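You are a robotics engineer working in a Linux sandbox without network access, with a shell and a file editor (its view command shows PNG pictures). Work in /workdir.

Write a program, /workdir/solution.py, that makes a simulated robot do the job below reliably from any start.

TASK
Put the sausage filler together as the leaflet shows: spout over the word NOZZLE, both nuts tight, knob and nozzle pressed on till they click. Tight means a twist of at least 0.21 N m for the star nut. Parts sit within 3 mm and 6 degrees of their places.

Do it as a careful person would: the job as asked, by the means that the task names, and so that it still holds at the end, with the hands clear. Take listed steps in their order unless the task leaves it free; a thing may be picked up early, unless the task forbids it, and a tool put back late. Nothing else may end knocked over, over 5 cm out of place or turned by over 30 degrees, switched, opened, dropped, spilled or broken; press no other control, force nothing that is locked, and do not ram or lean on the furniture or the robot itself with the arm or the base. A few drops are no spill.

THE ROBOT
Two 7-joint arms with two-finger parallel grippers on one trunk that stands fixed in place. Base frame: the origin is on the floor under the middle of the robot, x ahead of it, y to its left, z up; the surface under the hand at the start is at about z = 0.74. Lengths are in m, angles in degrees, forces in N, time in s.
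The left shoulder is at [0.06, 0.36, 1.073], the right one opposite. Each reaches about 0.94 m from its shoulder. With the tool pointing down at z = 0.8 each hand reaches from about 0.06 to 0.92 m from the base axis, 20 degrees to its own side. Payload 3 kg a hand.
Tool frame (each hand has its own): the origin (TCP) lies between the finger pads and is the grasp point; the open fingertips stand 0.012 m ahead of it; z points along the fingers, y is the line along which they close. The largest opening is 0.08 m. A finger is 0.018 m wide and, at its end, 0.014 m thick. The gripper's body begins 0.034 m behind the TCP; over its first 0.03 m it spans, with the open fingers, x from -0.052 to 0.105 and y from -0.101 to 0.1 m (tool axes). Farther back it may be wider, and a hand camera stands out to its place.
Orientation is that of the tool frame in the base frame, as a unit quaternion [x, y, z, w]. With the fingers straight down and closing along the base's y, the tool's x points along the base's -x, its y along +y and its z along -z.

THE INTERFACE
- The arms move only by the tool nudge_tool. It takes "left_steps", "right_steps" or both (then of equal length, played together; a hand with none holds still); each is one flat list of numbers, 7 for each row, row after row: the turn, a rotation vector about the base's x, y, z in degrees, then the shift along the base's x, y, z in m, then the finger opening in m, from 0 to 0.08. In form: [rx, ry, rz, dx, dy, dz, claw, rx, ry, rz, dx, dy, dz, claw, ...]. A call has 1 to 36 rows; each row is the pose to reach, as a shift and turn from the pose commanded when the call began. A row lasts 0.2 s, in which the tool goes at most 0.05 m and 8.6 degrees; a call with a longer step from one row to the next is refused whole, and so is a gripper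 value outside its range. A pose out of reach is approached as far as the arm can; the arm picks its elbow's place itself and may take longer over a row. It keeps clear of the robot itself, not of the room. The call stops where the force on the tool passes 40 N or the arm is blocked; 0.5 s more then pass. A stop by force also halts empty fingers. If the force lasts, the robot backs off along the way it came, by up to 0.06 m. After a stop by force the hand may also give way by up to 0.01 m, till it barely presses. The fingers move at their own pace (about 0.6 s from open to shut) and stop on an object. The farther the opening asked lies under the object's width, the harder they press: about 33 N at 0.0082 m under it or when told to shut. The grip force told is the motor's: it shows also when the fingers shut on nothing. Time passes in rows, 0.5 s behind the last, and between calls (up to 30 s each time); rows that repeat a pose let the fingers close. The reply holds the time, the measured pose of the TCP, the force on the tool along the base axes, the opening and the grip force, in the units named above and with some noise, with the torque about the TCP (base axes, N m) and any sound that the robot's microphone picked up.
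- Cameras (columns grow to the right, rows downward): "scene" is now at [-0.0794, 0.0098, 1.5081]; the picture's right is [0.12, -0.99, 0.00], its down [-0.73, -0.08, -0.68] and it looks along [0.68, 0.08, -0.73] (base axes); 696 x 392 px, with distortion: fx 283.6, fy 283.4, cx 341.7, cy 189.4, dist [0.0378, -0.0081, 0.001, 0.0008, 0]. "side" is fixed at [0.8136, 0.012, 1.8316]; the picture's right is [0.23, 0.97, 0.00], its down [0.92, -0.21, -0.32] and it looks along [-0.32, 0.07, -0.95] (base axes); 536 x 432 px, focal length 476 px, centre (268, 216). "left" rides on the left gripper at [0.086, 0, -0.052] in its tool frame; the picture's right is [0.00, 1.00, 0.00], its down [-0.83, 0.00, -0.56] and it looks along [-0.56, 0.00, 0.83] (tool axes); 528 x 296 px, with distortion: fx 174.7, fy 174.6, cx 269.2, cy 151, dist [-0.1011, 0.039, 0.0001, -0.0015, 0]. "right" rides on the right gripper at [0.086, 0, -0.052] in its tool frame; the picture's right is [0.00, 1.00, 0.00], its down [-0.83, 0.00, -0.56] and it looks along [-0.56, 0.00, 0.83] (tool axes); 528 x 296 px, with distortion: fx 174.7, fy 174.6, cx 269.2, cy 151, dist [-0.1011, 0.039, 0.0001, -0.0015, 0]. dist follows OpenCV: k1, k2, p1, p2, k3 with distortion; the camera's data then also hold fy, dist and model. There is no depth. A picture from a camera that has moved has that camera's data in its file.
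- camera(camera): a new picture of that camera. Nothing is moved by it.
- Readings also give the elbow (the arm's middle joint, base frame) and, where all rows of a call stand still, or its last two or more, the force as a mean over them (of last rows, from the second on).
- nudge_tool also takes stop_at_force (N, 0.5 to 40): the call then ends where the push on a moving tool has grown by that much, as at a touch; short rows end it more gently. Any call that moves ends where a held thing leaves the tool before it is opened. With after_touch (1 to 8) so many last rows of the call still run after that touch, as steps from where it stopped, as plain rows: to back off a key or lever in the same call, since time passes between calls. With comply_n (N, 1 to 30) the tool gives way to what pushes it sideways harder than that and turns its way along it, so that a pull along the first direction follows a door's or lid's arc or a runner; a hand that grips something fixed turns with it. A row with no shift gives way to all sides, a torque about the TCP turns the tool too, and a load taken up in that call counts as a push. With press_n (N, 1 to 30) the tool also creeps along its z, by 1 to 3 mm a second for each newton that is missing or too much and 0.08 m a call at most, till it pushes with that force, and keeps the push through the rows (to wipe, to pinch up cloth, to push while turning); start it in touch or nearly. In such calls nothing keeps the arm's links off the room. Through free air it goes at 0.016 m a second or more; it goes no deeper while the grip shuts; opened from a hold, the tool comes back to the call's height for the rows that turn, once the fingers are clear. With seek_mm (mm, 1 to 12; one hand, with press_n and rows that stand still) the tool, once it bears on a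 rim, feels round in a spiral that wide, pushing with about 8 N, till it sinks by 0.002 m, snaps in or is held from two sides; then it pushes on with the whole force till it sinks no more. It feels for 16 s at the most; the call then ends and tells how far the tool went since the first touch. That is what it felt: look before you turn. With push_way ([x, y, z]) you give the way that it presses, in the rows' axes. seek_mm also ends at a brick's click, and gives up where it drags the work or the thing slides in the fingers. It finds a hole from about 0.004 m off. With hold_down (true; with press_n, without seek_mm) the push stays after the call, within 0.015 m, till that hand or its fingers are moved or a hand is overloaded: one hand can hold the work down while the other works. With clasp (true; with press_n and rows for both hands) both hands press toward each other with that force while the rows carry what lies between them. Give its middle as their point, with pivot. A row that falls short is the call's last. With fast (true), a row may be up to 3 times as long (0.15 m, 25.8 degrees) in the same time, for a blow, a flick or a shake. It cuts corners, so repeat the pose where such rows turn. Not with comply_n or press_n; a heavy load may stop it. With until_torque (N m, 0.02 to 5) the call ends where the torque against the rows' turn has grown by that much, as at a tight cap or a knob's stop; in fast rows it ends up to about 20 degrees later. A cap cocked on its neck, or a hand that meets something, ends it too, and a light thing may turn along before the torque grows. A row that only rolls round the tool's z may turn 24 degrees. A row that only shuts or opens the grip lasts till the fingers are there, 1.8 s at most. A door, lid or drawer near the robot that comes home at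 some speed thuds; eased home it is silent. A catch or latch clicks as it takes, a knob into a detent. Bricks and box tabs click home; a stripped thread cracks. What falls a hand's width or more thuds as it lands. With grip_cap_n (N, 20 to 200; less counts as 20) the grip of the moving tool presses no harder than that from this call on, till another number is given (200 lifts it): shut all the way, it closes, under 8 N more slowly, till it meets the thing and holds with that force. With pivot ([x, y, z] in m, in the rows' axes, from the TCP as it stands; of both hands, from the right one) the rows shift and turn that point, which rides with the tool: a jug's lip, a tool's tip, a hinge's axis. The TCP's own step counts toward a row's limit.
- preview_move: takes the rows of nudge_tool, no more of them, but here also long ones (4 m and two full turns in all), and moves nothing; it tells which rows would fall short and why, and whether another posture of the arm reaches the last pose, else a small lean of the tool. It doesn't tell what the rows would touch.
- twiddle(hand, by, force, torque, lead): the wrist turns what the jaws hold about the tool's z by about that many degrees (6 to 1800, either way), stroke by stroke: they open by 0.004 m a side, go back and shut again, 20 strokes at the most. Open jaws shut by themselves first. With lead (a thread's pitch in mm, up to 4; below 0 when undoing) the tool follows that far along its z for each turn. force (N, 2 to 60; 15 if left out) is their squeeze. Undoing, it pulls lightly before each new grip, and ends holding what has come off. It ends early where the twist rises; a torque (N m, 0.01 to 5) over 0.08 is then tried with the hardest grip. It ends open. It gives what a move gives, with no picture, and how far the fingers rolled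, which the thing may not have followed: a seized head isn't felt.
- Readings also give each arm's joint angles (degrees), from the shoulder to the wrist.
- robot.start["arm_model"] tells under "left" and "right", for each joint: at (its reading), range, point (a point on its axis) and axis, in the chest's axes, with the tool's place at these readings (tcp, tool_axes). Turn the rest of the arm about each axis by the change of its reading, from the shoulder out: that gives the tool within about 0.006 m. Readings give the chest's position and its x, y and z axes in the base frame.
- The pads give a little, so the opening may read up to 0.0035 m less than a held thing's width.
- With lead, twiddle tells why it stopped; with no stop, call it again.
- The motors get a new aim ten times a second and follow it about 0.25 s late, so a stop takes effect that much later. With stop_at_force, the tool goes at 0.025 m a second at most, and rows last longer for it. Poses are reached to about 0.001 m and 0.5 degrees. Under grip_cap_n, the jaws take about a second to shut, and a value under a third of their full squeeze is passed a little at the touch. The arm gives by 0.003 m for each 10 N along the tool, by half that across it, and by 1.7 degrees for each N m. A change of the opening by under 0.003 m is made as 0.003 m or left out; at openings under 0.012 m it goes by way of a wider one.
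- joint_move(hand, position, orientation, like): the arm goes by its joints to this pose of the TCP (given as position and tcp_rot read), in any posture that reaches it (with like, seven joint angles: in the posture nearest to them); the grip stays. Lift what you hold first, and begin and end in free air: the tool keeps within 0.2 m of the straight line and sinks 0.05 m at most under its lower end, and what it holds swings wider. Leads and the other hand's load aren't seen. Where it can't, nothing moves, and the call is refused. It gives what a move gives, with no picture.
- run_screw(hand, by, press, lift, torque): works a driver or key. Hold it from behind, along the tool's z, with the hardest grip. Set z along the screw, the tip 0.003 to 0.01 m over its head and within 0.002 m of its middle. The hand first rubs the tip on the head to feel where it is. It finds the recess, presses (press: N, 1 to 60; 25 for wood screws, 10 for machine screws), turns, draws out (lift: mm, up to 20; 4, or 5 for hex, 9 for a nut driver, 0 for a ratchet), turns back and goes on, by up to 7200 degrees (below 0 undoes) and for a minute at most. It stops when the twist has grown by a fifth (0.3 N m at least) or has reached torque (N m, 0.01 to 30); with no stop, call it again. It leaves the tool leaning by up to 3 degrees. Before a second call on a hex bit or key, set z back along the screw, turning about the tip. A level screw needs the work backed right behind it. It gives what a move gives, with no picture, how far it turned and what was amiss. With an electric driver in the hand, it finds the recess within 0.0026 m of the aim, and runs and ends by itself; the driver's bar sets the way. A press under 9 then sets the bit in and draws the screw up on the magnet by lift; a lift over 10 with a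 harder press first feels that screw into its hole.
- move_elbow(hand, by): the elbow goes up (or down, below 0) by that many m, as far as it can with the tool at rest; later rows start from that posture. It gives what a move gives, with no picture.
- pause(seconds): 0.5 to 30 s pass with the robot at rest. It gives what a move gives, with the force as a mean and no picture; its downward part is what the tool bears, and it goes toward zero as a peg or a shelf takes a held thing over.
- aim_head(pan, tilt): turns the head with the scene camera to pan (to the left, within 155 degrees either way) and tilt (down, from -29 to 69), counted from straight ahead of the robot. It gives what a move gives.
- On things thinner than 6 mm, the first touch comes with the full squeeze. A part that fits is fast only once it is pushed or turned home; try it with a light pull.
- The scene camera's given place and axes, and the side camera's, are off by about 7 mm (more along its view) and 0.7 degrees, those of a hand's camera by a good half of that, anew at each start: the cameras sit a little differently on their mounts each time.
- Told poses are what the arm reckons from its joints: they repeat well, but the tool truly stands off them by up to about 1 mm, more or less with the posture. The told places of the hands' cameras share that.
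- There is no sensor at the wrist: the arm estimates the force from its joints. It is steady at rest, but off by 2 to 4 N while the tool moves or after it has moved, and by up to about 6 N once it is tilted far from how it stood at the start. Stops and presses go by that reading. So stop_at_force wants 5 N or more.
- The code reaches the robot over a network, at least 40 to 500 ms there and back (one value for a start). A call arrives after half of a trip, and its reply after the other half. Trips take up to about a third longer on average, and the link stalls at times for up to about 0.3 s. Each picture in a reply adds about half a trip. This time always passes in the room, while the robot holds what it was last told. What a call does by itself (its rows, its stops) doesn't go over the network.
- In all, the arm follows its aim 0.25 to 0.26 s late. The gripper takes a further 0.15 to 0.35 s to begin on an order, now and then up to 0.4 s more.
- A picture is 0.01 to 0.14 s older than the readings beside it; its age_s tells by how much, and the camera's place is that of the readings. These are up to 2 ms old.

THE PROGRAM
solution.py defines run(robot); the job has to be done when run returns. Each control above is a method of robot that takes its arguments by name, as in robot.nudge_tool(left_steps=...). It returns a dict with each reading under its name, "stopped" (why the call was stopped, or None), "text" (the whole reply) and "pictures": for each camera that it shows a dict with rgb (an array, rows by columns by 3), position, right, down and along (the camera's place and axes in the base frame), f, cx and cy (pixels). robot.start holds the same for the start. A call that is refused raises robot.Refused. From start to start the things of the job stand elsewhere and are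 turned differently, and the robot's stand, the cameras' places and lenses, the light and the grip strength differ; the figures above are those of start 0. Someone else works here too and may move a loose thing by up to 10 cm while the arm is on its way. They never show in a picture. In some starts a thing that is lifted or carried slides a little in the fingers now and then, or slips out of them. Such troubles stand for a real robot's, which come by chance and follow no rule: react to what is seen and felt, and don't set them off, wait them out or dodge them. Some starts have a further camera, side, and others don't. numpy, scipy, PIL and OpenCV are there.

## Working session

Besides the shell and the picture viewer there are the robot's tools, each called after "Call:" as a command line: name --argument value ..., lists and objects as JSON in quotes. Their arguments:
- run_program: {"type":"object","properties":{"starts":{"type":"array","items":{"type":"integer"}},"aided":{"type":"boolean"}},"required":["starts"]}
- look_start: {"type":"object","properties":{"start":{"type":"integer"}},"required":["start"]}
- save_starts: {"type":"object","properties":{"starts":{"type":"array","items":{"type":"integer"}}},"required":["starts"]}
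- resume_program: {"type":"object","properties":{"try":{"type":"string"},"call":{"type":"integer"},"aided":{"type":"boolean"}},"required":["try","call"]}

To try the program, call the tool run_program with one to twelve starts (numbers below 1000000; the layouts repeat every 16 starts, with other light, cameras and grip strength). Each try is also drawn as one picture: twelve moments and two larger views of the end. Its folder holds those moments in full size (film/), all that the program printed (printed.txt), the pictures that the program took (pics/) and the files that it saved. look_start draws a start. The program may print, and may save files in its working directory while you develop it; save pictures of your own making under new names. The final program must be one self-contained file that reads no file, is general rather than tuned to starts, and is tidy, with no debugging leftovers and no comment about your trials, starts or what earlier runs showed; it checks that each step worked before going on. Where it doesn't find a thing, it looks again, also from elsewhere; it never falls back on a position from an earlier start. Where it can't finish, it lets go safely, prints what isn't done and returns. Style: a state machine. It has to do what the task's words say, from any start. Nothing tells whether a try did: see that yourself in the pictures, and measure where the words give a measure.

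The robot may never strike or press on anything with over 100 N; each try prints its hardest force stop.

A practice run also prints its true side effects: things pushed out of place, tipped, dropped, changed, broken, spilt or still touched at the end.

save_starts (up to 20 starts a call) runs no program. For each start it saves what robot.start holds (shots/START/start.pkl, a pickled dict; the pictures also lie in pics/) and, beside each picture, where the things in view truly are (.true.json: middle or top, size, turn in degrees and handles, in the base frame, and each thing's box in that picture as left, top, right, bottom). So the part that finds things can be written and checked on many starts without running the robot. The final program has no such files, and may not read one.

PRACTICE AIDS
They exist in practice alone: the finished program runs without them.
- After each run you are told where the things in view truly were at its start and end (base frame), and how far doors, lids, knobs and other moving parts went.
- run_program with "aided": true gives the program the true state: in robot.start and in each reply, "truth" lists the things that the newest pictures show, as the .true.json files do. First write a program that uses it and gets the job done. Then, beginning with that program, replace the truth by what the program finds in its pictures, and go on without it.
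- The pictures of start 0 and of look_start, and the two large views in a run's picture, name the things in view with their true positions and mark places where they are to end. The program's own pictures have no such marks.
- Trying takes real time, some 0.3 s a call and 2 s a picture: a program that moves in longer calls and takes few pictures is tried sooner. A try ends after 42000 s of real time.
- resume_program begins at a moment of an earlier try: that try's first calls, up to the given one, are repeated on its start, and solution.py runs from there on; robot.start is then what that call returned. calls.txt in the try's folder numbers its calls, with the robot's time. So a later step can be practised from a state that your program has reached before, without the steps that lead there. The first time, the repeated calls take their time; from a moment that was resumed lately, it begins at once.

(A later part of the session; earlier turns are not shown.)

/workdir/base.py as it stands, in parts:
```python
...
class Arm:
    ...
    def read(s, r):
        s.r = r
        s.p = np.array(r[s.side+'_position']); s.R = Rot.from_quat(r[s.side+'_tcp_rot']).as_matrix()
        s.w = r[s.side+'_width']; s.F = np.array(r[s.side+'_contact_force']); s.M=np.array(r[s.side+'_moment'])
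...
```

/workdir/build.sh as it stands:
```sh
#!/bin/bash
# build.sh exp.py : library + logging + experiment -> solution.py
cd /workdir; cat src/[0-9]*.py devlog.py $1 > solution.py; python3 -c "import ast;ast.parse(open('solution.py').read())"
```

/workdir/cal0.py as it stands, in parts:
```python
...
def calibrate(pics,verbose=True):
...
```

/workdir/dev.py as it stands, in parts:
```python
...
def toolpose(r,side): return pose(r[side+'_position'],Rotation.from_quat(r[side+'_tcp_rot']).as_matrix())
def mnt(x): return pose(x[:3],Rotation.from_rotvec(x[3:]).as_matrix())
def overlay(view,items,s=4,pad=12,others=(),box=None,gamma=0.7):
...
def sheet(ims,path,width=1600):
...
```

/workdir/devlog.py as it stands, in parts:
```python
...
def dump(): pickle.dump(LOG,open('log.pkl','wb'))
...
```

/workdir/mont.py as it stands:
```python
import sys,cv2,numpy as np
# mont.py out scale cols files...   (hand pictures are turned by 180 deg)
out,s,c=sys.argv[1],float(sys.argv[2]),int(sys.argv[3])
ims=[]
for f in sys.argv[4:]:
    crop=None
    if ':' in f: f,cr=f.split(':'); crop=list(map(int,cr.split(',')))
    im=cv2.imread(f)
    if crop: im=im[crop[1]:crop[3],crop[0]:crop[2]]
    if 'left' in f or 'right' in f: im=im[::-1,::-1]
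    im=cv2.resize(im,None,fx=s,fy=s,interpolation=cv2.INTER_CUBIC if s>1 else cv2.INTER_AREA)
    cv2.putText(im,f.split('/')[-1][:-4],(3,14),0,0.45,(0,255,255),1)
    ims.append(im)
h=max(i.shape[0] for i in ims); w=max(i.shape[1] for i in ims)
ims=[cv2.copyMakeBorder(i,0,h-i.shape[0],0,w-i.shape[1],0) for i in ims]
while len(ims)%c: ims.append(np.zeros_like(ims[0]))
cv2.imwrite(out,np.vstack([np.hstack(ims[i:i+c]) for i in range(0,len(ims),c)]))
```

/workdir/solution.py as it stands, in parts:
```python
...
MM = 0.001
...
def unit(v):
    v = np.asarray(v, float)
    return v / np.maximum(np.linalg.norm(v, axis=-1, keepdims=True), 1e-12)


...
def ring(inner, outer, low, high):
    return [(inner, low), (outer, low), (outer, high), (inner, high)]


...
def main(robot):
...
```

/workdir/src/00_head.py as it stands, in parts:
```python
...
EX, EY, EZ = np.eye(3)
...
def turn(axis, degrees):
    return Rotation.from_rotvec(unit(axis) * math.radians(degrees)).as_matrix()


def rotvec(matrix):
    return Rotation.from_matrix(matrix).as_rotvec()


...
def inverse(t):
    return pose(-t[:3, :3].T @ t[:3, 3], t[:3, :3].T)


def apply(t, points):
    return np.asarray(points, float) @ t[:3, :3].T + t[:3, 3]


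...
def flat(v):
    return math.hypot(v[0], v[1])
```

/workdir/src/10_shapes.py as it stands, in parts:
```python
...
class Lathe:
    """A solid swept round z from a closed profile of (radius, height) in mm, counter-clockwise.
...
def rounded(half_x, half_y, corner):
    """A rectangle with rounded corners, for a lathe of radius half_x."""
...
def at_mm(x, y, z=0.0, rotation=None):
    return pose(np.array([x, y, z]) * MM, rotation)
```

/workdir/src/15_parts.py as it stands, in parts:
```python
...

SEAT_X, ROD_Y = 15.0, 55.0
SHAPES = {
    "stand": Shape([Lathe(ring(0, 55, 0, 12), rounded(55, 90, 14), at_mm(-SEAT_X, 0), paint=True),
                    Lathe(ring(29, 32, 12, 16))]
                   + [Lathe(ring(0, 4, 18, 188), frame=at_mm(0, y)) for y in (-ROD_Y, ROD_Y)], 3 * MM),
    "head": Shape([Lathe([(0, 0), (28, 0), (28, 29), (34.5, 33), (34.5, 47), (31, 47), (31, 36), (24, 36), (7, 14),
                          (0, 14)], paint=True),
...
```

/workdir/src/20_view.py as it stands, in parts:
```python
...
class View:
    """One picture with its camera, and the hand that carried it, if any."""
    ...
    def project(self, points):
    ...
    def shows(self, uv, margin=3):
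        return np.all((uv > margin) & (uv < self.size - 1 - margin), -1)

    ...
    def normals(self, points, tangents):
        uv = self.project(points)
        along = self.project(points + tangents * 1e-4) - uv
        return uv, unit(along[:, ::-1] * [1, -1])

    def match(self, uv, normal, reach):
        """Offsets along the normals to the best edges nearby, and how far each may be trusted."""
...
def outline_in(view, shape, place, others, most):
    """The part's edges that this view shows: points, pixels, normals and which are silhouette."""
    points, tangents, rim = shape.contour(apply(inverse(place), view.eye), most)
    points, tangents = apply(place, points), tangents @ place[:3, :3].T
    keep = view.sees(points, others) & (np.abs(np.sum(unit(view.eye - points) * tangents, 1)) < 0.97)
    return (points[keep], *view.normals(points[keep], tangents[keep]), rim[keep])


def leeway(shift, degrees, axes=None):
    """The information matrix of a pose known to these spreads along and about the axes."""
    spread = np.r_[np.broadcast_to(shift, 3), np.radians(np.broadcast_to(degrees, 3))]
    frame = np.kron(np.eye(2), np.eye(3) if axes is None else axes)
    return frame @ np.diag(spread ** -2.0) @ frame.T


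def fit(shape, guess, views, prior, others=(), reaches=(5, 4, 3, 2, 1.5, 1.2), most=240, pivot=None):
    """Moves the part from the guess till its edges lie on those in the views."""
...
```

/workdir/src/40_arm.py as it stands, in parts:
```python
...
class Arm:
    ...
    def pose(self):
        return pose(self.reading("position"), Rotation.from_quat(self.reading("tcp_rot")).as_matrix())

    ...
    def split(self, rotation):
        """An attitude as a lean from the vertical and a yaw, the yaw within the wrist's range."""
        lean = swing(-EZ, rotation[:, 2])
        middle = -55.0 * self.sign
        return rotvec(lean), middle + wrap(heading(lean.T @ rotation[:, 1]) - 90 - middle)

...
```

Call:
run_program --starts '[0,1,2,3,4,5,6,7]'

```text
start 0: the program ran to its end; ended at 51 s after 32 calls; force stops 0; side effects: none; picture: runs/005_start0/film.png
truly, at the start (base frame, m): outlet head middle [0.599, 0.25, 0.775], turned -90.0 degrees; sealing ring middle [0.445, 0.25, 0.762], turned -90.0 degrees; filler barrel middle [0.562, 0.452, 0.804], turned 8.0 degrees; plunger middle [0.673, 0.441, 0.835], turned -85.0 degrees; cross bar middle [0.62, -0.25, 0.772], turned -90.0 degrees; guide bush middle [0.455, 0.078, 0.762], turned 57.0 degrees; star nut middle [0.598, -0.121, 0.763], turned -30.0 degrees; star nut middle [0.471, -0.075, 0.763], turned -2.0 degrees; plunger knob middle [0.614, -0.391, 0.767], turned 55.0 degrees; filling nozzle middle [0.445, -0.245, 0.763], turned -27.0 degrees; filler stand middle [0.595, 0.03, 0.846], turned -90.0 degrees; grey chopping board middle [0.535, 0.03, 0.753], turned -90.0 degrees; leaflet middle [0.839, -0.001, 0.873], turned -87.0 degrees
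truly, at the end (base frame, m): outlet head middle [0.599, 0.25, 0.775], turned -90.0 degrees; sealing ring middle [0.445, 0.25, 0.762], turned -90.0 degrees; filler barrel middle [0.562, 0.452, 0.804], turned 8.0 degrees; plunger middle [0.673, 0.441, 0.835], turned -85.0 degrees; cross bar middle [0.62, -0.25, 0.772], turned -90.0 degrees; guide bush middle [0.455, 0.078, 0.762], turned 57.0 degrees; star nut middle [0.598, -0.121, 0.763], turned -30.0 degrees; star nut middle [0.471, -0.075, 0.763], turned -2.0 degrees; plunger knob middle [0.614, -0.391, 0.767], turned 55.0 degrees; filling nozzle middle [0.445, -0.245, 0.763], turned -27.0 degrees; pepper pot middle [0.505, -0.655, 0.773], turned -90.0 degrees; salt pot middle [0.505, -0.735, 0.773], turned -90.0 degrees
[0.596 0.032 0.76 ]

start 1: the program ran to its end; ended at 45 s after 32 calls; force stops 0; side effects: none; picture: runs/005_start1/film.png
truly, at the start (base frame, m): outlet head middle [0.649, 0.25, 0.775], turned -90.0 degrees; sealing ring middle [0.495, 0.25, 0.762], turned -90.0 degrees; filler barrel middle [0.463, 0.087, 0.804], turned 97.0 degrees; plunger middle [0.484, 0.322, 0.835], turned -4.0 degrees; cross bar middle [0.67, -0.25, 0.772], turned -90.0 degrees; guide bush middle [0.719, -0.117, 0.762], turned -142.0 degrees; star nut middle [0.736, -0.216, 0.763], turned -168.0 degrees; star nut middle [0.532, -0.02, 0.763], turned -106.0 degrees; plunger knob middle [0.513, -0.377, 0.767], turned 0.0 degrees; filling nozzle middle [0.521, -0.114, 0.763], turned -34.0 degrees; filler stand middle [0.645, 0.03, 0.846], turned -90.0 degrees; grey chopping board middle [0.585, 0.03, 0.753], turned -90.0 degrees; leaflet middle [0.904, 0.034, 0.873], turned -95.0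 degrees; pepper pot middle [0.555, -0.655, 0.773], turned -90.0 degrees
truly, at the end (base frame, m): outlet head middle [0.649, 0.25, 0.775], turned -90.0 degrees; sealing ring middle [0.495, 0.25, 0.762], turned -90.0 degrees; filler barrel middle [0.463, 0.087, 0.804], turned 97.0 degrees; plunger middle [0.484, 0.322, 0.835], turned -4.0 degrees; cross bar middle [0.67, -0.25, 0.772], turned -90.0 degrees; guide bush middle [0.719, -0.117, 0.762], turned -142.0 degrees; star nut middle [0.736, -0.216, 0.763], turned -168.0 degrees; star nut middle [0.532, -0.02, 0.763], turned -106.0 degrees; plunger knob middle [0.513, -0.377, 0.767], turned 0.0 degrees; filling nozzle middle [0.521, -0.114, 0.763], turned -34.0 degrees; pepper pot middle [0.555, -0.655, 0.773], turned -90.0 degrees
[0.636 0.032 0.76 ]

start 2: the program ran to its end; ended at 46 s after 32 calls; force stops 0; side effects: none; picture: runs/005_start2/film.png
truly, at the start (base frame, m): outlet head middle [0.499, 0.15, 0.775], turned -90.0 degrees; sealing ring middle [0.345, 0.15, 0.762], turned -90.0 degrees; filler barrel middle [0.438, 0.346, 0.804], turned 50.0 degrees; plunger middle [0.349, 0.297, 0.835], turned -80.0 degrees; cross bar middle [0.52, -0.35, 0.772], turned -90.0 degrees; guide bush middle [0.611, -0.383, 0.754], turned -89.0 degrees; star nut middle [0.349, -0.212, 0.763], turned 14.0 degrees; star nut middle [0.412, -0.386, 0.763], turned -6.0 degrees; plunger knob middle [0.533, -0.235, 0.767], turned 145.0 degrees; filling nozzle middle [0.438, -0.251, 0.763], turned -70.0 degrees; leaflet middle [0.737, -0.107, 0.873], turned -95.0 degrees; filler stand middle [0.495, -0.07, 0.846], turned -90.0 degrees; grey chopping board middle [0.435, -0.07, 0.753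], turned -90.0 degrees
truly, at the end (base frame, m): outlet head middle [0.499, 0.15, 0.775], turned -90.0 degrees; sealing ring middle [0.345, 0.15, 0.762], turned -90.0 degrees; filler barrel middle [0.438, 0.346, 0.804], turned 50.0 degrees; plunger middle [0.349, 0.297, 0.835], turned -80.0 degrees; cross bar middle [0.52, -0.35, 0.772], turned -90.0 degrees; guide bush middle [0.611, -0.383, 0.754], turned -89.0 degrees; star nut middle [0.349, -0.212, 0.763], turned 14.0 degrees; star nut middle [0.412, -0.386, 0.763], turned -6.0 degrees; plunger knob middle [0.533, -0.235, 0.767], turned 145.0 degrees; filling nozzle middle [0.438, -0.251, 0.763], turned -70.0 degrees; pepper pot middle [0.405, -0.755, 0.773], turned -90.0 degrees
[ 0.492 -0.072  0.76 ]

start 3: the program ran to its end; ended at 48 s after 32 calls; force stops 0; side effects: none; picture: runs/005_start3/film.png
truly, at the start (base frame, m): outlet head middle [0.699, 0.2, 0.775], turned -90.0 degrees; sealing ring middle [0.545, 0.2, 0.762], turned -90.0 degrees; filler barrel middle [0.766, 0.36, 0.804], turned 166.0 degrees; plunger middle [0.589, 0.372, 0.835], turned 59.0 degrees; cross bar middle [0.72, -0.3, 0.772], turned -90.0 degrees; guide bush middle [0.477, -0.214, 0.762], turned 148.0 degrees; star nut middle [0.514, -0.093, 0.763], turned -75.0 degrees; star nut middle [0.516, -0.424, 0.763], turned -61.0 degrees; plunger knob middle [0.58, -0.344, 0.767], turned 126.0 degrees; filling nozzle middle [0.56, -0.033, 0.763], turned 15.0 degrees; grey chopping board middle [0.635, -0.02, 0.753], turned -90.0 degrees; filler stand middle [0.695, -0.02, 0.846], turned -90.0 degrees; leaflet middle [0.965, -0.066, 0.873], turned -95.0 degrees
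truly, at the end (base frame, m): outlet head middle [0.699, 0.2, 0.775], turned -90.0 degrees; sealing ring middle [0.545, 0.2, 0.762], turned -90.0 degrees; filler barrel middle [0.766, 0.36, 0.804], turned 166.0 degrees; plunger middle [0.589, 0.372, 0.835], turned 59.0 degrees; cross bar middle [0.72, -0.3, 0.772], turned -90.0 degrees; guide bush middle [0.477, -0.214, 0.762], turned 148.0 degrees; star nut middle [0.514, -0.093, 0.763], turned -75.0 degrees; star nut middle [0.516, -0.424, 0.763], turned -61.0 degrees; plunger knob middle [0.58, -0.344, 0.767], turned 126.0 degrees; filling nozzle middle [0.56, -0.033, 0.763], turned 15.0 degrees
[ 0.692 -0.012  0.76 ]

start 4: the program ran to its end; ended at 59 s after 32 calls; force stops 0; side effects: none; picture: runs/005_start4/film.png
truly, at the start (base frame, m): outlet head middle [0.649, 0.2, 0.775], turned -90.0 degrees; sealing ring middle [0.495, 0.2, 0.762], turned -90.0 degrees; filler barrel middle [0.711, 0.298, 0.804], turned -172.0 degrees; plunger middle [0.584, 0.353, 0.835], turned -132.0 degrees; cross bar middle [0.67, -0.3, 0.772], turned -90.0 degrees; guide bush middle [0.588, -0.296, 0.762], turned -54.0 degrees; star nut middle [0.721, -0.267, 0.763], turned -8.0 degrees; star nut middle [0.572, -0.42, 0.763], turned 150.0 degrees; plunger knob middle [0.487, -0.027, 0.767], turned 4.0 degrees; filling nozzle middle [0.779, -0.064, 0.751], turned 4.0 degrees; grey chopping board middle [0.585, -0.02, 0.753], turned -90.0 degrees; filler stand middle [0.645, -0.02, 0.846], turned -90.0 degrees
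truly, at the end (base frame, m): outlet head middle [0.649, 0.2, 0.775], turned -90.0 degrees; sealing ring middle [0.495, 0.2, 0.762], turned -90.0 degrees; filler barrel middle [0.711, 0.298, 0.804], turned -172.0 degrees; plunger middle [0.584, 0.353, 0.835], turned -132.0 degrees; cross bar middle [0.67, -0.3, 0.772], turned -90.0 degrees; guide bush middle [0.588, -0.296, 0.762], turned -54.0 degrees; star nut middle [0.721, -0.267, 0.763], turned -8.0 degrees; star nut middle [0.572, -0.42, 0.763], turned 150.0 degrees; plunger knob middle [0.487, -0.027, 0.767], turned 4.0 degrees; filling nozzle middle [0.779, -0.064, 0.751], turned 4.0 degrees
[ 0.64 -0.02  0.76]

start 5: the program ran to its end; ended at 48 s after 32 calls; force stops 0; side effects: none; picture: runs/005_start5/film.png
truly, at the start (base frame, m): outlet head middle [0.549, 0.15, 0.775], turned -90.0 degrees; sealing ring middle [0.395, 0.15, 0.762], turned -90.0 degrees; filler barrel middle [0.64, 0.267, 0.804], turned -8.0 degrees; plunger middle [0.36, 0.034, 0.835], turned -33.0 degrees; cross bar middle [0.57, -0.35, 0.772], turned -90.0 degrees; guide bush middle [0.615, -0.212, 0.762], turned 28.0 degrees; star nut middle [0.327, -0.202, 0.763], turned 24.0 degrees; star nut middle [0.313, -0.307, 0.754], turned 76.0 degrees; plunger knob middle [0.477, -0.473, 0.767], turned 159.0 degrees; filling nozzle middle [0.416, -0.299, 0.762], turned 87.0 degrees; leaflet middle [0.818, -0.051, 0.873], turned -98.0 degrees; filler stand middle [0.545, -0.07, 0.846], turned -90.0 degrees; grey chopping board middle [0.485, -0.07, 0.753], turned -90.0 degrees
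truly, at the end (base frame, m): outlet head middle [0.549, 0.15, 0.775], turned -90.0 degrees; sealing ring middle [0.395, 0.15, 0.762], turned -90.0 degrees; filler barrel middle [0.64, 0.267, 0.804], turned -8.0 degrees; plunger middle [0.36, 0.034, 0.835], turned -33.0 degrees; cross bar middle [0.57, -0.35, 0.772], turned -90.0 degrees; guide bush middle [0.615, -0.212, 0.762], turned 28.0 degrees; star nut middle [0.327, -0.202, 0.763], turned 24.0 degrees; star nut middle [0.313, -0.307, 0.754], turned 76.0 degrees; plunger knob middle [0.477, -0.473, 0.767], turned 159.0 degrees; filling nozzle middle [0.416, -0.299, 0.762], turned 87.0 degrees; pepper pot middle [0.455, -0.755, 0.773], turned -90.0 degrees
[ 0.544 -0.068  0.76 ]

start 6: the program ran to its end; ended at 45 s after 32 calls; force stops 0; side effects: none; picture: runs/005_start6/film.png
truly, at the start (base frame, m): outlet head middle [0.649, 0.35, 0.775], turned -90.0 degrees; sealing ring middle [0.495, 0.35, 0.762], turned -90.0 degrees; filler barrel middle [0.819, 0.455, 0.769], turned 91.0 degrees; plunger middle [0.476, 0.212, 0.835], turned -48.0 degrees; cross bar middle [0.67, -0.15, 0.772], turned -90.0 degrees; guide bush middle [0.504, -0.285, 0.762], turned 41.0 degrees; star nut middle [0.728, -0.135, 0.763], turned -46.0 degrees; star nut middle [0.592, -0.317, 0.755], turned 4.0 degrees; plunger knob middle [0.455, 0.04, 0.767], turned 148.0 degrees; filling nozzle middle [0.542, -0.07, 0.762], turned 7.0 degrees; filler stand middle [0.645, 0.13, 0.846], turned -90.0 degrees; grey chopping board middle [0.585, 0.13, 0.753], turned -90.0 degrees
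truly, at the end (base frame, m): outlet head middle [0.649, 0.35, 0.775], turned -90.0 degrees; sealing ring middle [0.495, 0.35, 0.762], turned -90.0 degrees; filler barrel middle [0.819, 0.455, 0.769], turned 91.0 degrees; plunger middle [0.476, 0.212, 0.835], turned -48.0 degrees; cross bar middle [0.67, -0.15, 0.772], turned -90.0 degrees; guide bush middle [0.504, -0.285, 0.762], turned 41.0 degrees; star nut middle [0.728, -0.135, 0.763], turned -46.0 degrees; star nut middle [0.592, -0.317, 0.755], turned 4.0 degrees; plunger knob middle [0.455, 0.04, 0.767], turned 148.0 degrees; filling nozzle middle [0.542, -0.07, 0.762], turned 7.0 degrees; pepper pot middle [0.555, -0.555, 0.773], turned -90.0 degrees; salt pot middle [0.555, -0.635, 0.773], turned -90.0 degrees
[0.64  0.136 0.76 ]

start 7: the program ran to its end; ended at 61 s after 32 calls; force stops 0; side effects: none; picture: runs/005_start7/film.png
truly, at the start (base frame, m): outlet head middle [0.649, 0.25, 0.775], turned -90.0 degrees; sealing ring middle [0.495, 0.25, 0.762], turned -90.0 degrees; filler barrel middle [0.74, 0.364, 0.804], turned 146.0 degrees; plunger middle [0.567, 0.374, 0.835], turned 28.0 degrees; cross bar middle [0.67, -0.25, 0.772], turned -90.0 degrees; guide bush middle [0.613, -0.335, 0.762], turned -177.0 degrees; star nut middle [0.734, -0.132, 0.763], turned 99.0 degrees; star nut middle [0.527, -0.061, 0.763], turned 113.0 degrees; plunger knob middle [0.411, -0.291, 0.758], turned 161.0 degrees; filling nozzle middle [0.554, -0.417, 0.758], turned -16.0 degrees; grey chopping board middle [0.585, 0.03, 0.753], turned -90.0 degrees; filler stand middle [0.645, 0.03, 0.846], turned -90.0 degrees; leaflet middle [0.911, -0.013, 0.873], turned -89.0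 degrees
truly, at the end (base frame, m): outlet head middle [0.649, 0.25, 0.775], turned -90.0 degrees; sealing ring middle [0.495, 0.25, 0.762], turned -90.0 degrees; filler barrel middle [0.74, 0.364, 0.804], turned 146.0 degrees; plunger middle [0.567, 0.374, 0.835], turned 28.0 degrees; cross bar middle [0.67, -0.25, 0.772], turned -90.0 degrees; guide bush middle [0.613, -0.335, 0.762], turned -177.0 degrees; star nut middle [0.734, -0.132, 0.763], turned 99.0 degrees; star nut middle [0.527, -0.061, 0.763], turned 113.0 degrees; plunger knob middle [0.411, -0.291, 0.758], turned 161.0 degrees; filling nozzle middle [0.554, -0.417, 0.758], turned -16.0 degrees; pepper pot middle [0.555, -0.655, 0.773], turned -90.0 degrees
[0.636 0.024 0.76 ]
```

```bash
cd /workdir
tail -3 runs/005_start0/log.txt | cut -c1-900; grep -c . runs/005_start*/log.txt; grep -h "nudge" runs/005_start*/log.txt | grep -v "g[0-9.]* $" | cut -c1-330 | head -5
cat > t2.py <<'E'
from dev import *
import cal0
# joint fit of finger edges and mounts
FEDGES=[('B','A'),('B','C'),('C','D'),('C','E'),('E','F'),('F','G'),('B','H'),('I','J')]
def finger_pts(q,w):
    yb,zb,yc,ye,yf,zf,yg,yh,zi,xg=q*MM
    X=0.0088
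    P=dict(A=(X,0.002,zb),B=(X,yb,zb),C=(X,yc,0.012),D=(X,0.002,0.012),E=(X,ye,0.012),F=(X,yf,zf),G=(xg,yg,-0.022),H=(xg,yh,-0.020),I=(-X,0.003,zi),J=(-X,0.008,zi))
    pts=[];tan=[];ids=[]
    for k,(a,b) in enumerate(FEDGES):
        a,b=np.array(P[a]),np.array(P[b]); n=max(3,int(np.linalg.norm(b-a)/0.001))
        for s in (1,-1):
            t=np.linspace(0.15,0.85,{0:6,1:14,2:6,3:3,4:14,5:16,6:12,7:4}[k])[:,None]
            pts.append((a+(b-a)*t+[0,w/2,0])*[1,s,1]); tan.append(np.tile(unit(b-a)*[1,s,1],(len(t),1))); ids+= [k]*len(t)
    return np.vstack(pts),np.vstack(tan),np.array(ids)
if __name__=='__main__':
    sets=[]
    for s in range(8):
        L=pickle.load(open(f'runs/005_start{s}/log.pkl','rb'))
        for side in('left','right'):
            ls=[l for l in L if l['side']==side]
            print(s,side,end=' '); x=cal0.calibrate([l['pic'] for l in ls]); sets.append((s,side,x))
    pickle.dump(sets,open('tmp/sets.pkl','wb'))
E
python3 t2.py | cut -c1-150
```

```text
{'stopped': None, 'text': 'every row is in reach', 'every row is in reach': '', 'pictures': {}}
#32 preview right every row is in reach
{'stopped': None, 'text': 'every row is in reach', 'every row is in reach': '', 'pictures': {}}
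runs/005_start0/log.txt:35
runs/005_start1/log.txt:35
runs/005_start2/log.txt:35
runs/005_start3/log.txt:35
runs/005_start4/log.txt:35
runs/005_start5/log.txt:35
runs/005_start6/log.txt:35
runs/005_start7/log.txt:35
0 left n 180 rms 0.423 mm [ 1.6491 -2.9412 -0.0405] deg [-0.3473 -0.1395 -0.2251] sd [0.7153 0.7097 0.9231 0.0992 0.0998 0.0638]
0 right n 388 rms 0.397 mm [ 1.965  -3.1488  6.8661] deg [ 0.1137 -0.0091  0.1666] sd [0.1419 0.3867 0.7544 0.0487 0.0189 0.0383]
1 left n 251 rms 0.408 mm [-0.0177 -1.1123  8.006 ] deg [-0.0499  0.1979  0.3728] sd [0.2854 0.4192 0.7441 0.081  0.0356 0.061 ]
1 right n 298 rms 0.425 mm [1.067  3.0005 5.5177] deg [-0.4255 -0.1292 -0.0266] sd [0.4412 0.407  0.8868 0.0619 0.0502 0.0485]
2 left n 278 rms 0.435 mm [2.7965 0.8973 6.1267] deg [ 0.0268  0.3661 -0.3096] sd [0.4262 0.4242 0.8367 0.077  0.0484 0.0529]
2 right n 477 rms 0.412 mm [5.1179 0.2602 6.7483] deg [-0.0669  0.1672 -0.209 ] sd [0.3236 0.3394 0.6541 0.0485 0.0405 0.0347]
3 left n 213 rms 0.486 mm [-3.3524 -0.318   5.3092] deg [ 0.3134  0.3911 -0.2785] sd [0.4903 0.6364 1.0443 0.0908 0.0705 0.0721]
3 right n 361 rms 0.399 mm [1.0534 0.275  9.6366] deg [-0.0118 -0.3573  0.199 ] sd [0.2509 0.3809 0.4619 0.046  0.031  0.037 ]
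4 left n 356 rms 0.408 mm [ 0.695  -0.7117  1.5719] deg [0.0821 0.175  0.2864] sd [0.4271 0.4267 0.8629 0.0607 0.0497 0.0448]
4 right n 202 rms 0.462 mm [-2.7579  1.381   8.9808] deg [0.0291 0.0012 0.1485] sd [0.4941 0.7169 1.0248 0.0998 0.0587 0.0758]
5 left n 328 rms 0.422 mm [-3.0016  1.0791 -0.6793] deg [ 0.0275 -0.2231 -0.1877] sd [0.528  0.4943 0.8993 0.0724 0.0591 0.0577]
5 right n 271 rms 0.469 mm [ 0.6222  4.2335 -7.7612] deg [ 0.0739  0.5724 -0.0724] sd [0.734  0.6354 1.1485 0.0916 0.0985 0.0614]
6 left n 188 rms 0.489 mm [-0.4157  2.0467 -3.3896] deg [-0.1506 -0.0747 -0.0752] sd [0.9535 1.1743 1.182  0.1541 0.1312 0.0866]
6 right n 558 rms 0.408 mm [ 0.1415 -3.1781  0.0389] deg [ 0.3871  0.0613 -0.2983] sd [0.3575 0.3303 0.6844 0.0459 0.0419 0.0375]
7 left n 183 rms 0.463 mm [ 1.4456  3.5197 -3.1305] deg [-0.0106  0.1729  0.8515] sd [0.2217 0.4741 1.114  0.0893 0.0526 0.079 ]
7 right n 309 rms 0.438 mm [ 3.6456  4.047  -2.6548] deg [-0.4308 -0.1619 -0.2066] sd [0.589  0.5225 0.9881 0.0884 0.0766 0.0533]
```

```bash
cd /workdir; cat > t3.py <<'E'
from dev import *
from t2 import finger_pts
sets=pickle.load(open('tmp/sets.pkl','rb'))
data=[]
for s,side,x in sets:
    L=pickle.load(open(f'runs/005_start{s}/log.pkl','rb'))
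    data.append([View(l['pic'],None,l['tool'],l['opening']) for l in L if l['side']==side])
# nominal camera in tool
cams=np.array([inverse(v.tool)@v.told for d in data for v in d]); print(cams.mean(0),cams.std(0).max())
NOM=cams.mean(0); u,_,vt=np.linalg.svd(NOM[:3,:3]); NOM[:3,:3]=u@vt
q=np.array([9.8,-6,9.2,13.7,15.2,-6,25,18,-6,10.]); X=np.array([x for _,_,x in sets])
def proj(v,q,x):
    v.pose=NOM@mnt(x); v.eye=v.pose[:3,3]
    p,t,ids=finger_pts(q,v.opening); return v.normals(p,t)+(ids,)
X0=X.copy(); sd=np.r_[0.8e-3,0.8e-3,1.5e-3,np.radians([0.1,0.1,0.1])]
for reach in (5,4,3,2,1.5,1.2,1.2):
    H=np.zeros((10+6*len(data),)*2); g=np.zeros(len(H)); st=[]
    for k,d in enumerate(data):
        for v in d:
            uv,n,ids=proj(v,q,X[k]); m,tr=v.match(uv,n,reach); tr=tr*v.shows(uv)
            J=np.zeros((len(uv),16))
            for i in range(10): e=np.zeros(10); e[i]=0.01; J[:,i]=np.sum((proj(v,q+e,X[k])[0]-uv)*n,1)/0.01
            for i in range(6): e=np.zeros(6); e[i]=1e-5; J[:,10+i]=np.sum((proj(v,q,X[k]+e)[0]-uv)*n,1)/1e-5
            w=tr/(1+(m/(0.35*reach))**2); idx=np.r_[0:10,10+6*k:16+6*k]
            H[np.ix_(idx,idx)]+=J.T*w@J; g[idx]+=J.T*w@m; st.append(np.c_[ids,m,tr])
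        i=np.arange(10+6*k,16+6*k); H[i,i]+=sd**-2; g[i]-=(X[k]-X0[k])/sd**2
    H[range(10),range(10)]+=0.3
    dx=np.linalg.solve(H,g); q=q+dx[:10]; X=X+dx[10:].reshape(-1,6)
print(q); st=np.vstack(st)
for i in range(8): a=st[st[:,0]==i]; print(i,len(a),'tr',a[:,2].mean().round(2),'mean',np.average(a[:,1],weights=a[:,2]).round(2),'sd',np.sqrt(np.average(a[:,1]**2,weights=a[:,2])).round(2))
sc=[1e3]*3+[57.3]*3
print(((X-X0)*sc).round(2)); print('mean diff',((X-X0)*sc).mean(0),'mean X',(X*sc).mean(0),(X*sc).std(0))
ims=[]
for k,j in ((0,0),(3,2),(8,1),(13,4)):
    v=data[k][j]; uv,n,ids=proj(v,q,X[k]); im=cv2.resize((255*(v.rgb[180:,130:410,::-1]/255.)**0.6).astype(np.uint8),None,fx=2.8,fy=2.8,interpolation=cv2.INTER_CUBIC)
    for u in uv: cv2.circle(im,tuple(np.round((u-[130,180]+.5)*2.8-.5).astype(int)),1,(0,255,0),-1)
    ims.append(im[::-1,::-1])
sheet(ims,'tmp/a.png'); pickle.dump((q,X,NOM),open('tmp/fing.pkl','wb'))
E
python3 t3.py
```

```text
[[-0.0001 -0.827  -0.5622  0.0864]
 [ 1.      0.0001 -0.0003 -0.    ]
 [ 0.0003 -0.5622  0.827  -0.0519]
 [ 0.      0.      0.      1.    ]] 0.0012802350919803296
[ 9.3017 -3.0746  9.3152 14.2748 14.3834 -1.4369 26.5433 16.6385 -3.0127 10.2619]
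0 1152 tr 0.37 mean 0.06 sd 0.3
1 2688 tr 0.77 mean 0.06 sd 0.22
2 1152 tr 0.73 mean 0.05 sd 0.34
3 576 tr 0.43 mean -0.05 sd 0.47
4 2688 tr 0.52 mean 0.0 sd 0.35
5 3072 tr 0.53 mean 0.07 sd 0.31
6 2304 tr 0.36 mean 0.1 sd 0.73
7 768 tr 0.68 mean -0.05 sd 0.25
[[-0.89 -1.34  0.73  0.04  0.    0.07]
 [-1.1  -0.95  0.65  0.03  0.    0.01]
 [-0.5  -1.47  3.09  0.05 -0.03 -0.13]
 [-0.46 -1.22  0.96  0.05 -0.    0.08]
 [ 0.17 -1.53  0.37  0.02  0.01  0.01]
 [-0.88 -1.62  1.31  0.04  0.    0.04]
 [-0.37 -2.61  1.86  0.03  0.03  0.19]
 [-0.98 -0.77  0.36  0.02  0.    0.03]
 [-0.25 -1.99  2.3   0.04 -0.04 -0.07]
 [-0.91 -1.87  1.1   0.01  0.    0.08]
 [-0.66 -1.89  0.05  0.04  0.    0.08]
 [-0.37 -1.68  3.51  0.07  0.02  0.12]
 [-1.18 -1.59  0.17  0.07  0.    0.12]
 [-0.42 -1.29  1.24  0.04  0.02  0.13]
 [ 0.94 -2.66  3.54  0.08 -0.04 -0.14]
 [-1.04 -0.68 -0.21  0.05  0.01  0.05]]
mean diff [-0.5566 -1.5727  1.3155  0.0429 -0.0001  0.0433] mean X [ 0.1093 -0.9896  3.8871  0.0154  0.063   0.0518] [2.3    2.3362 4.9652 0.2182 0.2428 0.2403]
```

View /workdir/tmp/a.png

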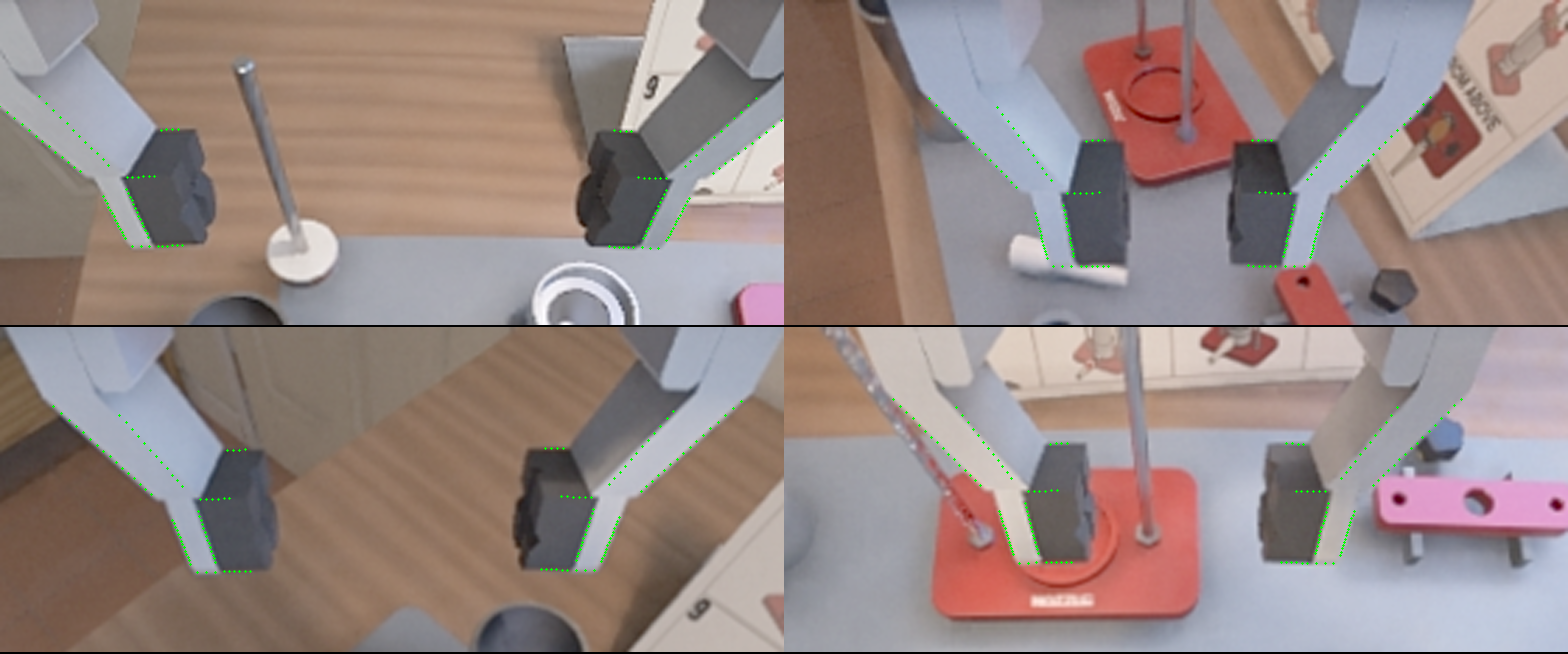

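```bash
cd /workdir; cat >> dev.py <<'E'
def refine_profile(shape,obs,reach=2.0,sd=1.0):
    """obs: list of (view,pose,others). prints LS corrections of the profile vertices"""
    offs=np.cumsum([0]+[2*len(l.profile) for l in shape.lathes]); n=offs[-1]; H=np.eye(n)/sd**2; g=np.zeros(n); 
    for v,pl,others in obs:
        P,uv,nr,rim=outline_in(v,shape,pl,others,1500)
        if len(P)==0: continue
        m,tr=v.match(uv,nr,reach); w=tr/(1+(m/(0.5*reach))**2)*0.3
        slope=np.stack([np.sum((v.project(P+1e-4*e)-uv)*nr,1) for e in np.eye(3)],1)*1e4*MM
        loc=apply(inverse(pl),P)
        for p,sl,mm,ww in zip(loc,slope@pl[:3,:3],m,w):
            best=None
            for li,l in enumerate(shape.lathes):
                q=apply(l.back,p); sc=l.scale[int((math.atan2(q[1],q[0])+np.pi)*360/np.pi)] if not l.round else 1
                rz_=np.array([flat(q)/sc,q[2]]); a=l.profile; b=np.roll(a,-1,0)
                s=np.clip(np.sum((rz_-a)*(b-a),1)/np.maximum(np.sum((b-a)**2,1),1e-12),0,1); d=np.linalg.norm(a+(b-a)*s[:,None]-rz_,axis=1); i=d.argmin()
                if best is None or d[i]<best[0]: best=(d[i],li,i,s[i],l.frame[:3,:3]@unit([q[0],q[1],0])*(1 if l.round else min(sc,1)),l.frame[:3,2])
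            _,li,i,s,er,ez=best; J=np.zeros(n); k=len(shape.lathes[li].profile)
            for j,ws in ((i,1-s),((i+1)%k,s)): J[offs[li]+2*j]+=ws*sl@er; J[offs[li]+2*j+1]+=ws*sl@ez
            H+=ww*np.outer(J,J); g+=ww*J*mm
    d=np.linalg.solve(H,g); s=np.sqrt(np.diag(np.linalg.inv(H)))
    for li,l in enumerate(shape.lathes):
        dd=d[offs[li]:offs[li+1]].reshape(-1,2); ss=s[offs[li]:offs[li+1]].reshape(-1,2)
        print('   ',' '.join(f"({p[0]+e[0]:.1f}{'?' if q[0]>0.6*sd else ''},{p[1]+e[1]:.1f}{'?' if q[1]>0.6*sd else ''})" for p,e,q in zip(l.profile/MM,dd,ss)))
E
cat > t4.py <<'E'
from dev import *
q,X,NOM=pickle.load(open('tmp/fing.pkl','rb'))
X=X-np.r_[0,-1.3e-3,1.3e-3,0,0,0]
L4=pickle.load(open('runs/004_start0/log.pkl','rb')); L3=pickle.load(open('runs/003_start0/log.pkl','rb'))
M={'left':mnt(X[0]),'right':mnt(X[1])}
V=[View(l[2],M[l[1]],toolpose(l[3],l[1]),l[3][l[1]+'_width']) for l in L4]
V3=[View(l[2],M[l[1]],toolpose(l[3],l[1]),l[3][l[1]+'_width']) for l in L3 if l[0]=='cal']
def V2(n):
    f=glob.glob(f'runs/002_start0/pics/{n:03d}_*.png')[0]; side=f.split('_')[-1][:-4]
    p=json.load(open(f[:-3]+'json')); p['rgb']=cv2.imread(f)[...,::-1]; v=View(p,M[side]); v.tool=v.told@inverse(NOM); v.opening=0.08; return v
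if __name__=='__main__':
    st=pose([0.595+SEAT_X*MM,0.03,0.752]); sh=SHAPES['stand']
    vs=[V[25],V[26],V2(11),V2(17)]+V3
    st2=fit(sh,st,vs,leeway(0.003,1)); print(st2[:3,3],np.degrees(rotvec(st2[:3,:3])))
    refine_profile(sh,[(v,st2,()) for v in vs])
    sheet([overlay(v,[(sh,st2)],780) for v in (V[25],V[26],V2(11),V3[1])],'tmp/a.png')
E
python3 t4.py
```

```text
[0.6104 0.0293 0.7538] [-1.1854 -0.138   0.1627]
    (0.0?,0.0?) (54.5,-0.2) (54.5,12.4) (-0.2?,11.3?)
    (29.1?,12.0?) (32.2,11.9?) (32.1,16.3) (29.0,16.0)
    (0.0?,18.0?) (3.8,17.9?) (3.9,187.8?) (0.0?,188.0?)
    (0.0?,18.0?) (4.0,18.0?) (4.1,187.9?) (0.0?,188.0?)
```

View /workdir/tmp/a.png

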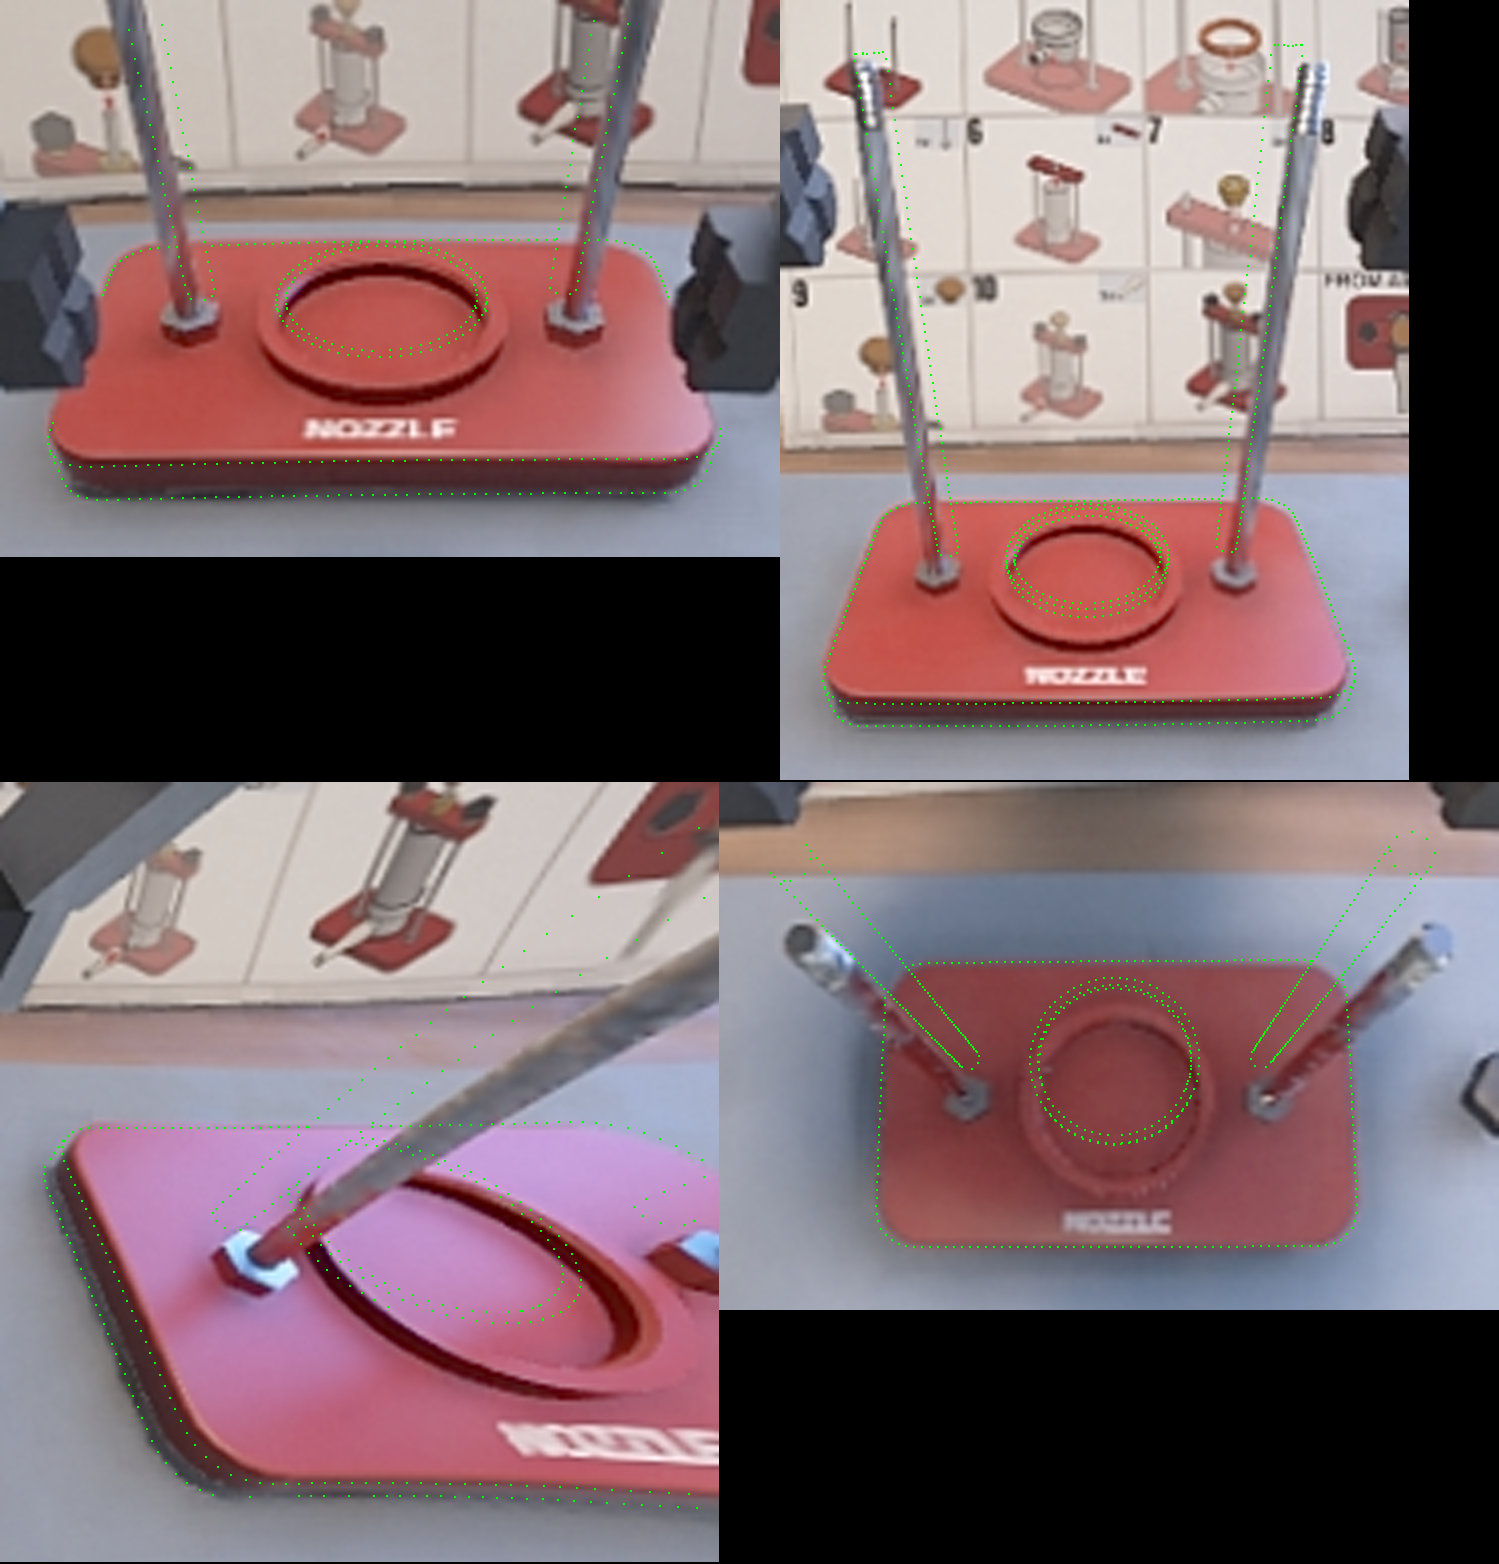

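```bash
cd /workdir; python3 - <<'E'
s=open('src/15_parts.py').read()
s=s.replace("SEAT_X, ROD_Y = 15.0, 55.0","ROD_Y = 55.0").replace("Lathe(ring(0, 55, 0, 12), rounded(55, 90, 14), at_mm(-SEAT_X, 0), paint=True)","Lathe(ring(0, 55, 3, 14), rounded(55, 90, 14), paint=True)").replace("ring(29, 32, 12, 16)","ring(29.5, 35.5, 14, 19)").replace("ring(0, 4, 18, 188)","ring(0, 4, 20, 188)")
open('src/15_parts.py','w').write(s)
E
sed -i 's/0.595+SEAT_X\*MM/0.595/' t4.py; python3 t4.py; cat > t5.py <<'E'
from t4 import *
def show(p): return f"{p[:3,3]*1e3} {np.degrees(rotvec(p[:3,:3])).round(1)}"
far=V3
T={'head':(pose([0.6095,0.25,0.752]),[V2(11),V[24],V2(15)]),'ring':(pose([0.445,0.25,0.760]),[V2(15),V[23],V2(17)]),'bar':(pose([0.62,-0.25,0.766]),[V2(20),V2(22)]),
'nozzle':(pose(np.array([0.445,-0.245,0.763])-turn(EZ,-27)@turn(EY,95)@[0,0,0.0425],turn(EZ,-27)@turn(EY,95)),[V2(24),V2(27)])}
ims=[]
for n,(p,vs) in T.items():
    sh=SHAPES[n]; p2=fit(sh,p,vs+far,leeway(0.002,2 if n=='nozzle' else [0.3,0.3,2])); print(n,show(p),'->',show(p2))
    refine_profile(sh,[(v,p2,()) for v in vs+far]); ims+=[overlay(v,[(sh,p2)],390) for v in vs[:2]]
sheet(ims,'tmp/b.png')
E
python3 t5.py
```

```text
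[0.5954 0.0285 0.7527] [-0.1809  0.0094 -0.4541]
    (0.0?,3.0?) (54.4,3.0) (54.5,13.7) (0.2,14.2?)
    (29.6?,14.0?) (35.2,14.0?) (34.9,18.7) (30.0,18.7)
    (0.0?,20.0?) (3.6,20.2?) (3.8,187.7) (-0.0?,188.0?)
    (0.0?,20.0?) (3.8,19.7?) (3.8,187.7) (-0.0?,188.0?)
head [609.5 250.  752. ] [0. 0. 0.] -> [610.7306 248.2043 748.5392] [-0.4  0.1 -1. ]
    (-0.0?,0.0?) (28.2,0.7?) (28.2?,29.2?) (33.9,33.1) (34.1,47.3) (31.0,47.1) (30.8,36.0) (23.0,36.0) (7.3,13.4?) (0.0?,14.0?)
    (6.0?,27.0?) (10.1?,26.8?) (9.9,37.9?) (8.6,37.7?) (8.2,55.6) (6.2,55.4)
ring [445. 250. 760.] [0. 0. 0.] -> [445.7976 249.5882 758.8734] [-0.1  0.2  0. ]
    (23.3,0.3) (29.4,0.4) (30.0,4.6) (22.8,4.8)
bar [ 620. -250.  766.] [0. 0. 0.] -> [ 620.0182 -251.6332  765.5034] [-0.3  0.4 -0.1]
    (-0.0?,0.0?) (17.3,0.4) (17.9,11.8) (-0.1,11.7)
    (-0.0?,11.9?) (5.0?,12.0?) (5.0?,12.0?) (0.0?,12.0?)
    (0.0?,11.9?) (10.6,11.9?) (10.3,11.9) (-0.0?,12.0?)
    (-0.0?,11.9?) (5.1,11.9?) (5.0?,12.0?) (0.0?,12.0?)
nozzle [ 407.2763 -225.7788  766.7041] [ 22.3  93.1 -20.5] -> [ 407.8787 -226.9228  766.912 ] [ 22.7  92.7 -20.4]
    (9.2,0.4) (12.9,-0.1) (12.7,22.9?) (8.0,47.3?) (6.5,85.0) (4.9?,85.1?) (6.0?,48.0?) (9.0?,20.0?)
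```

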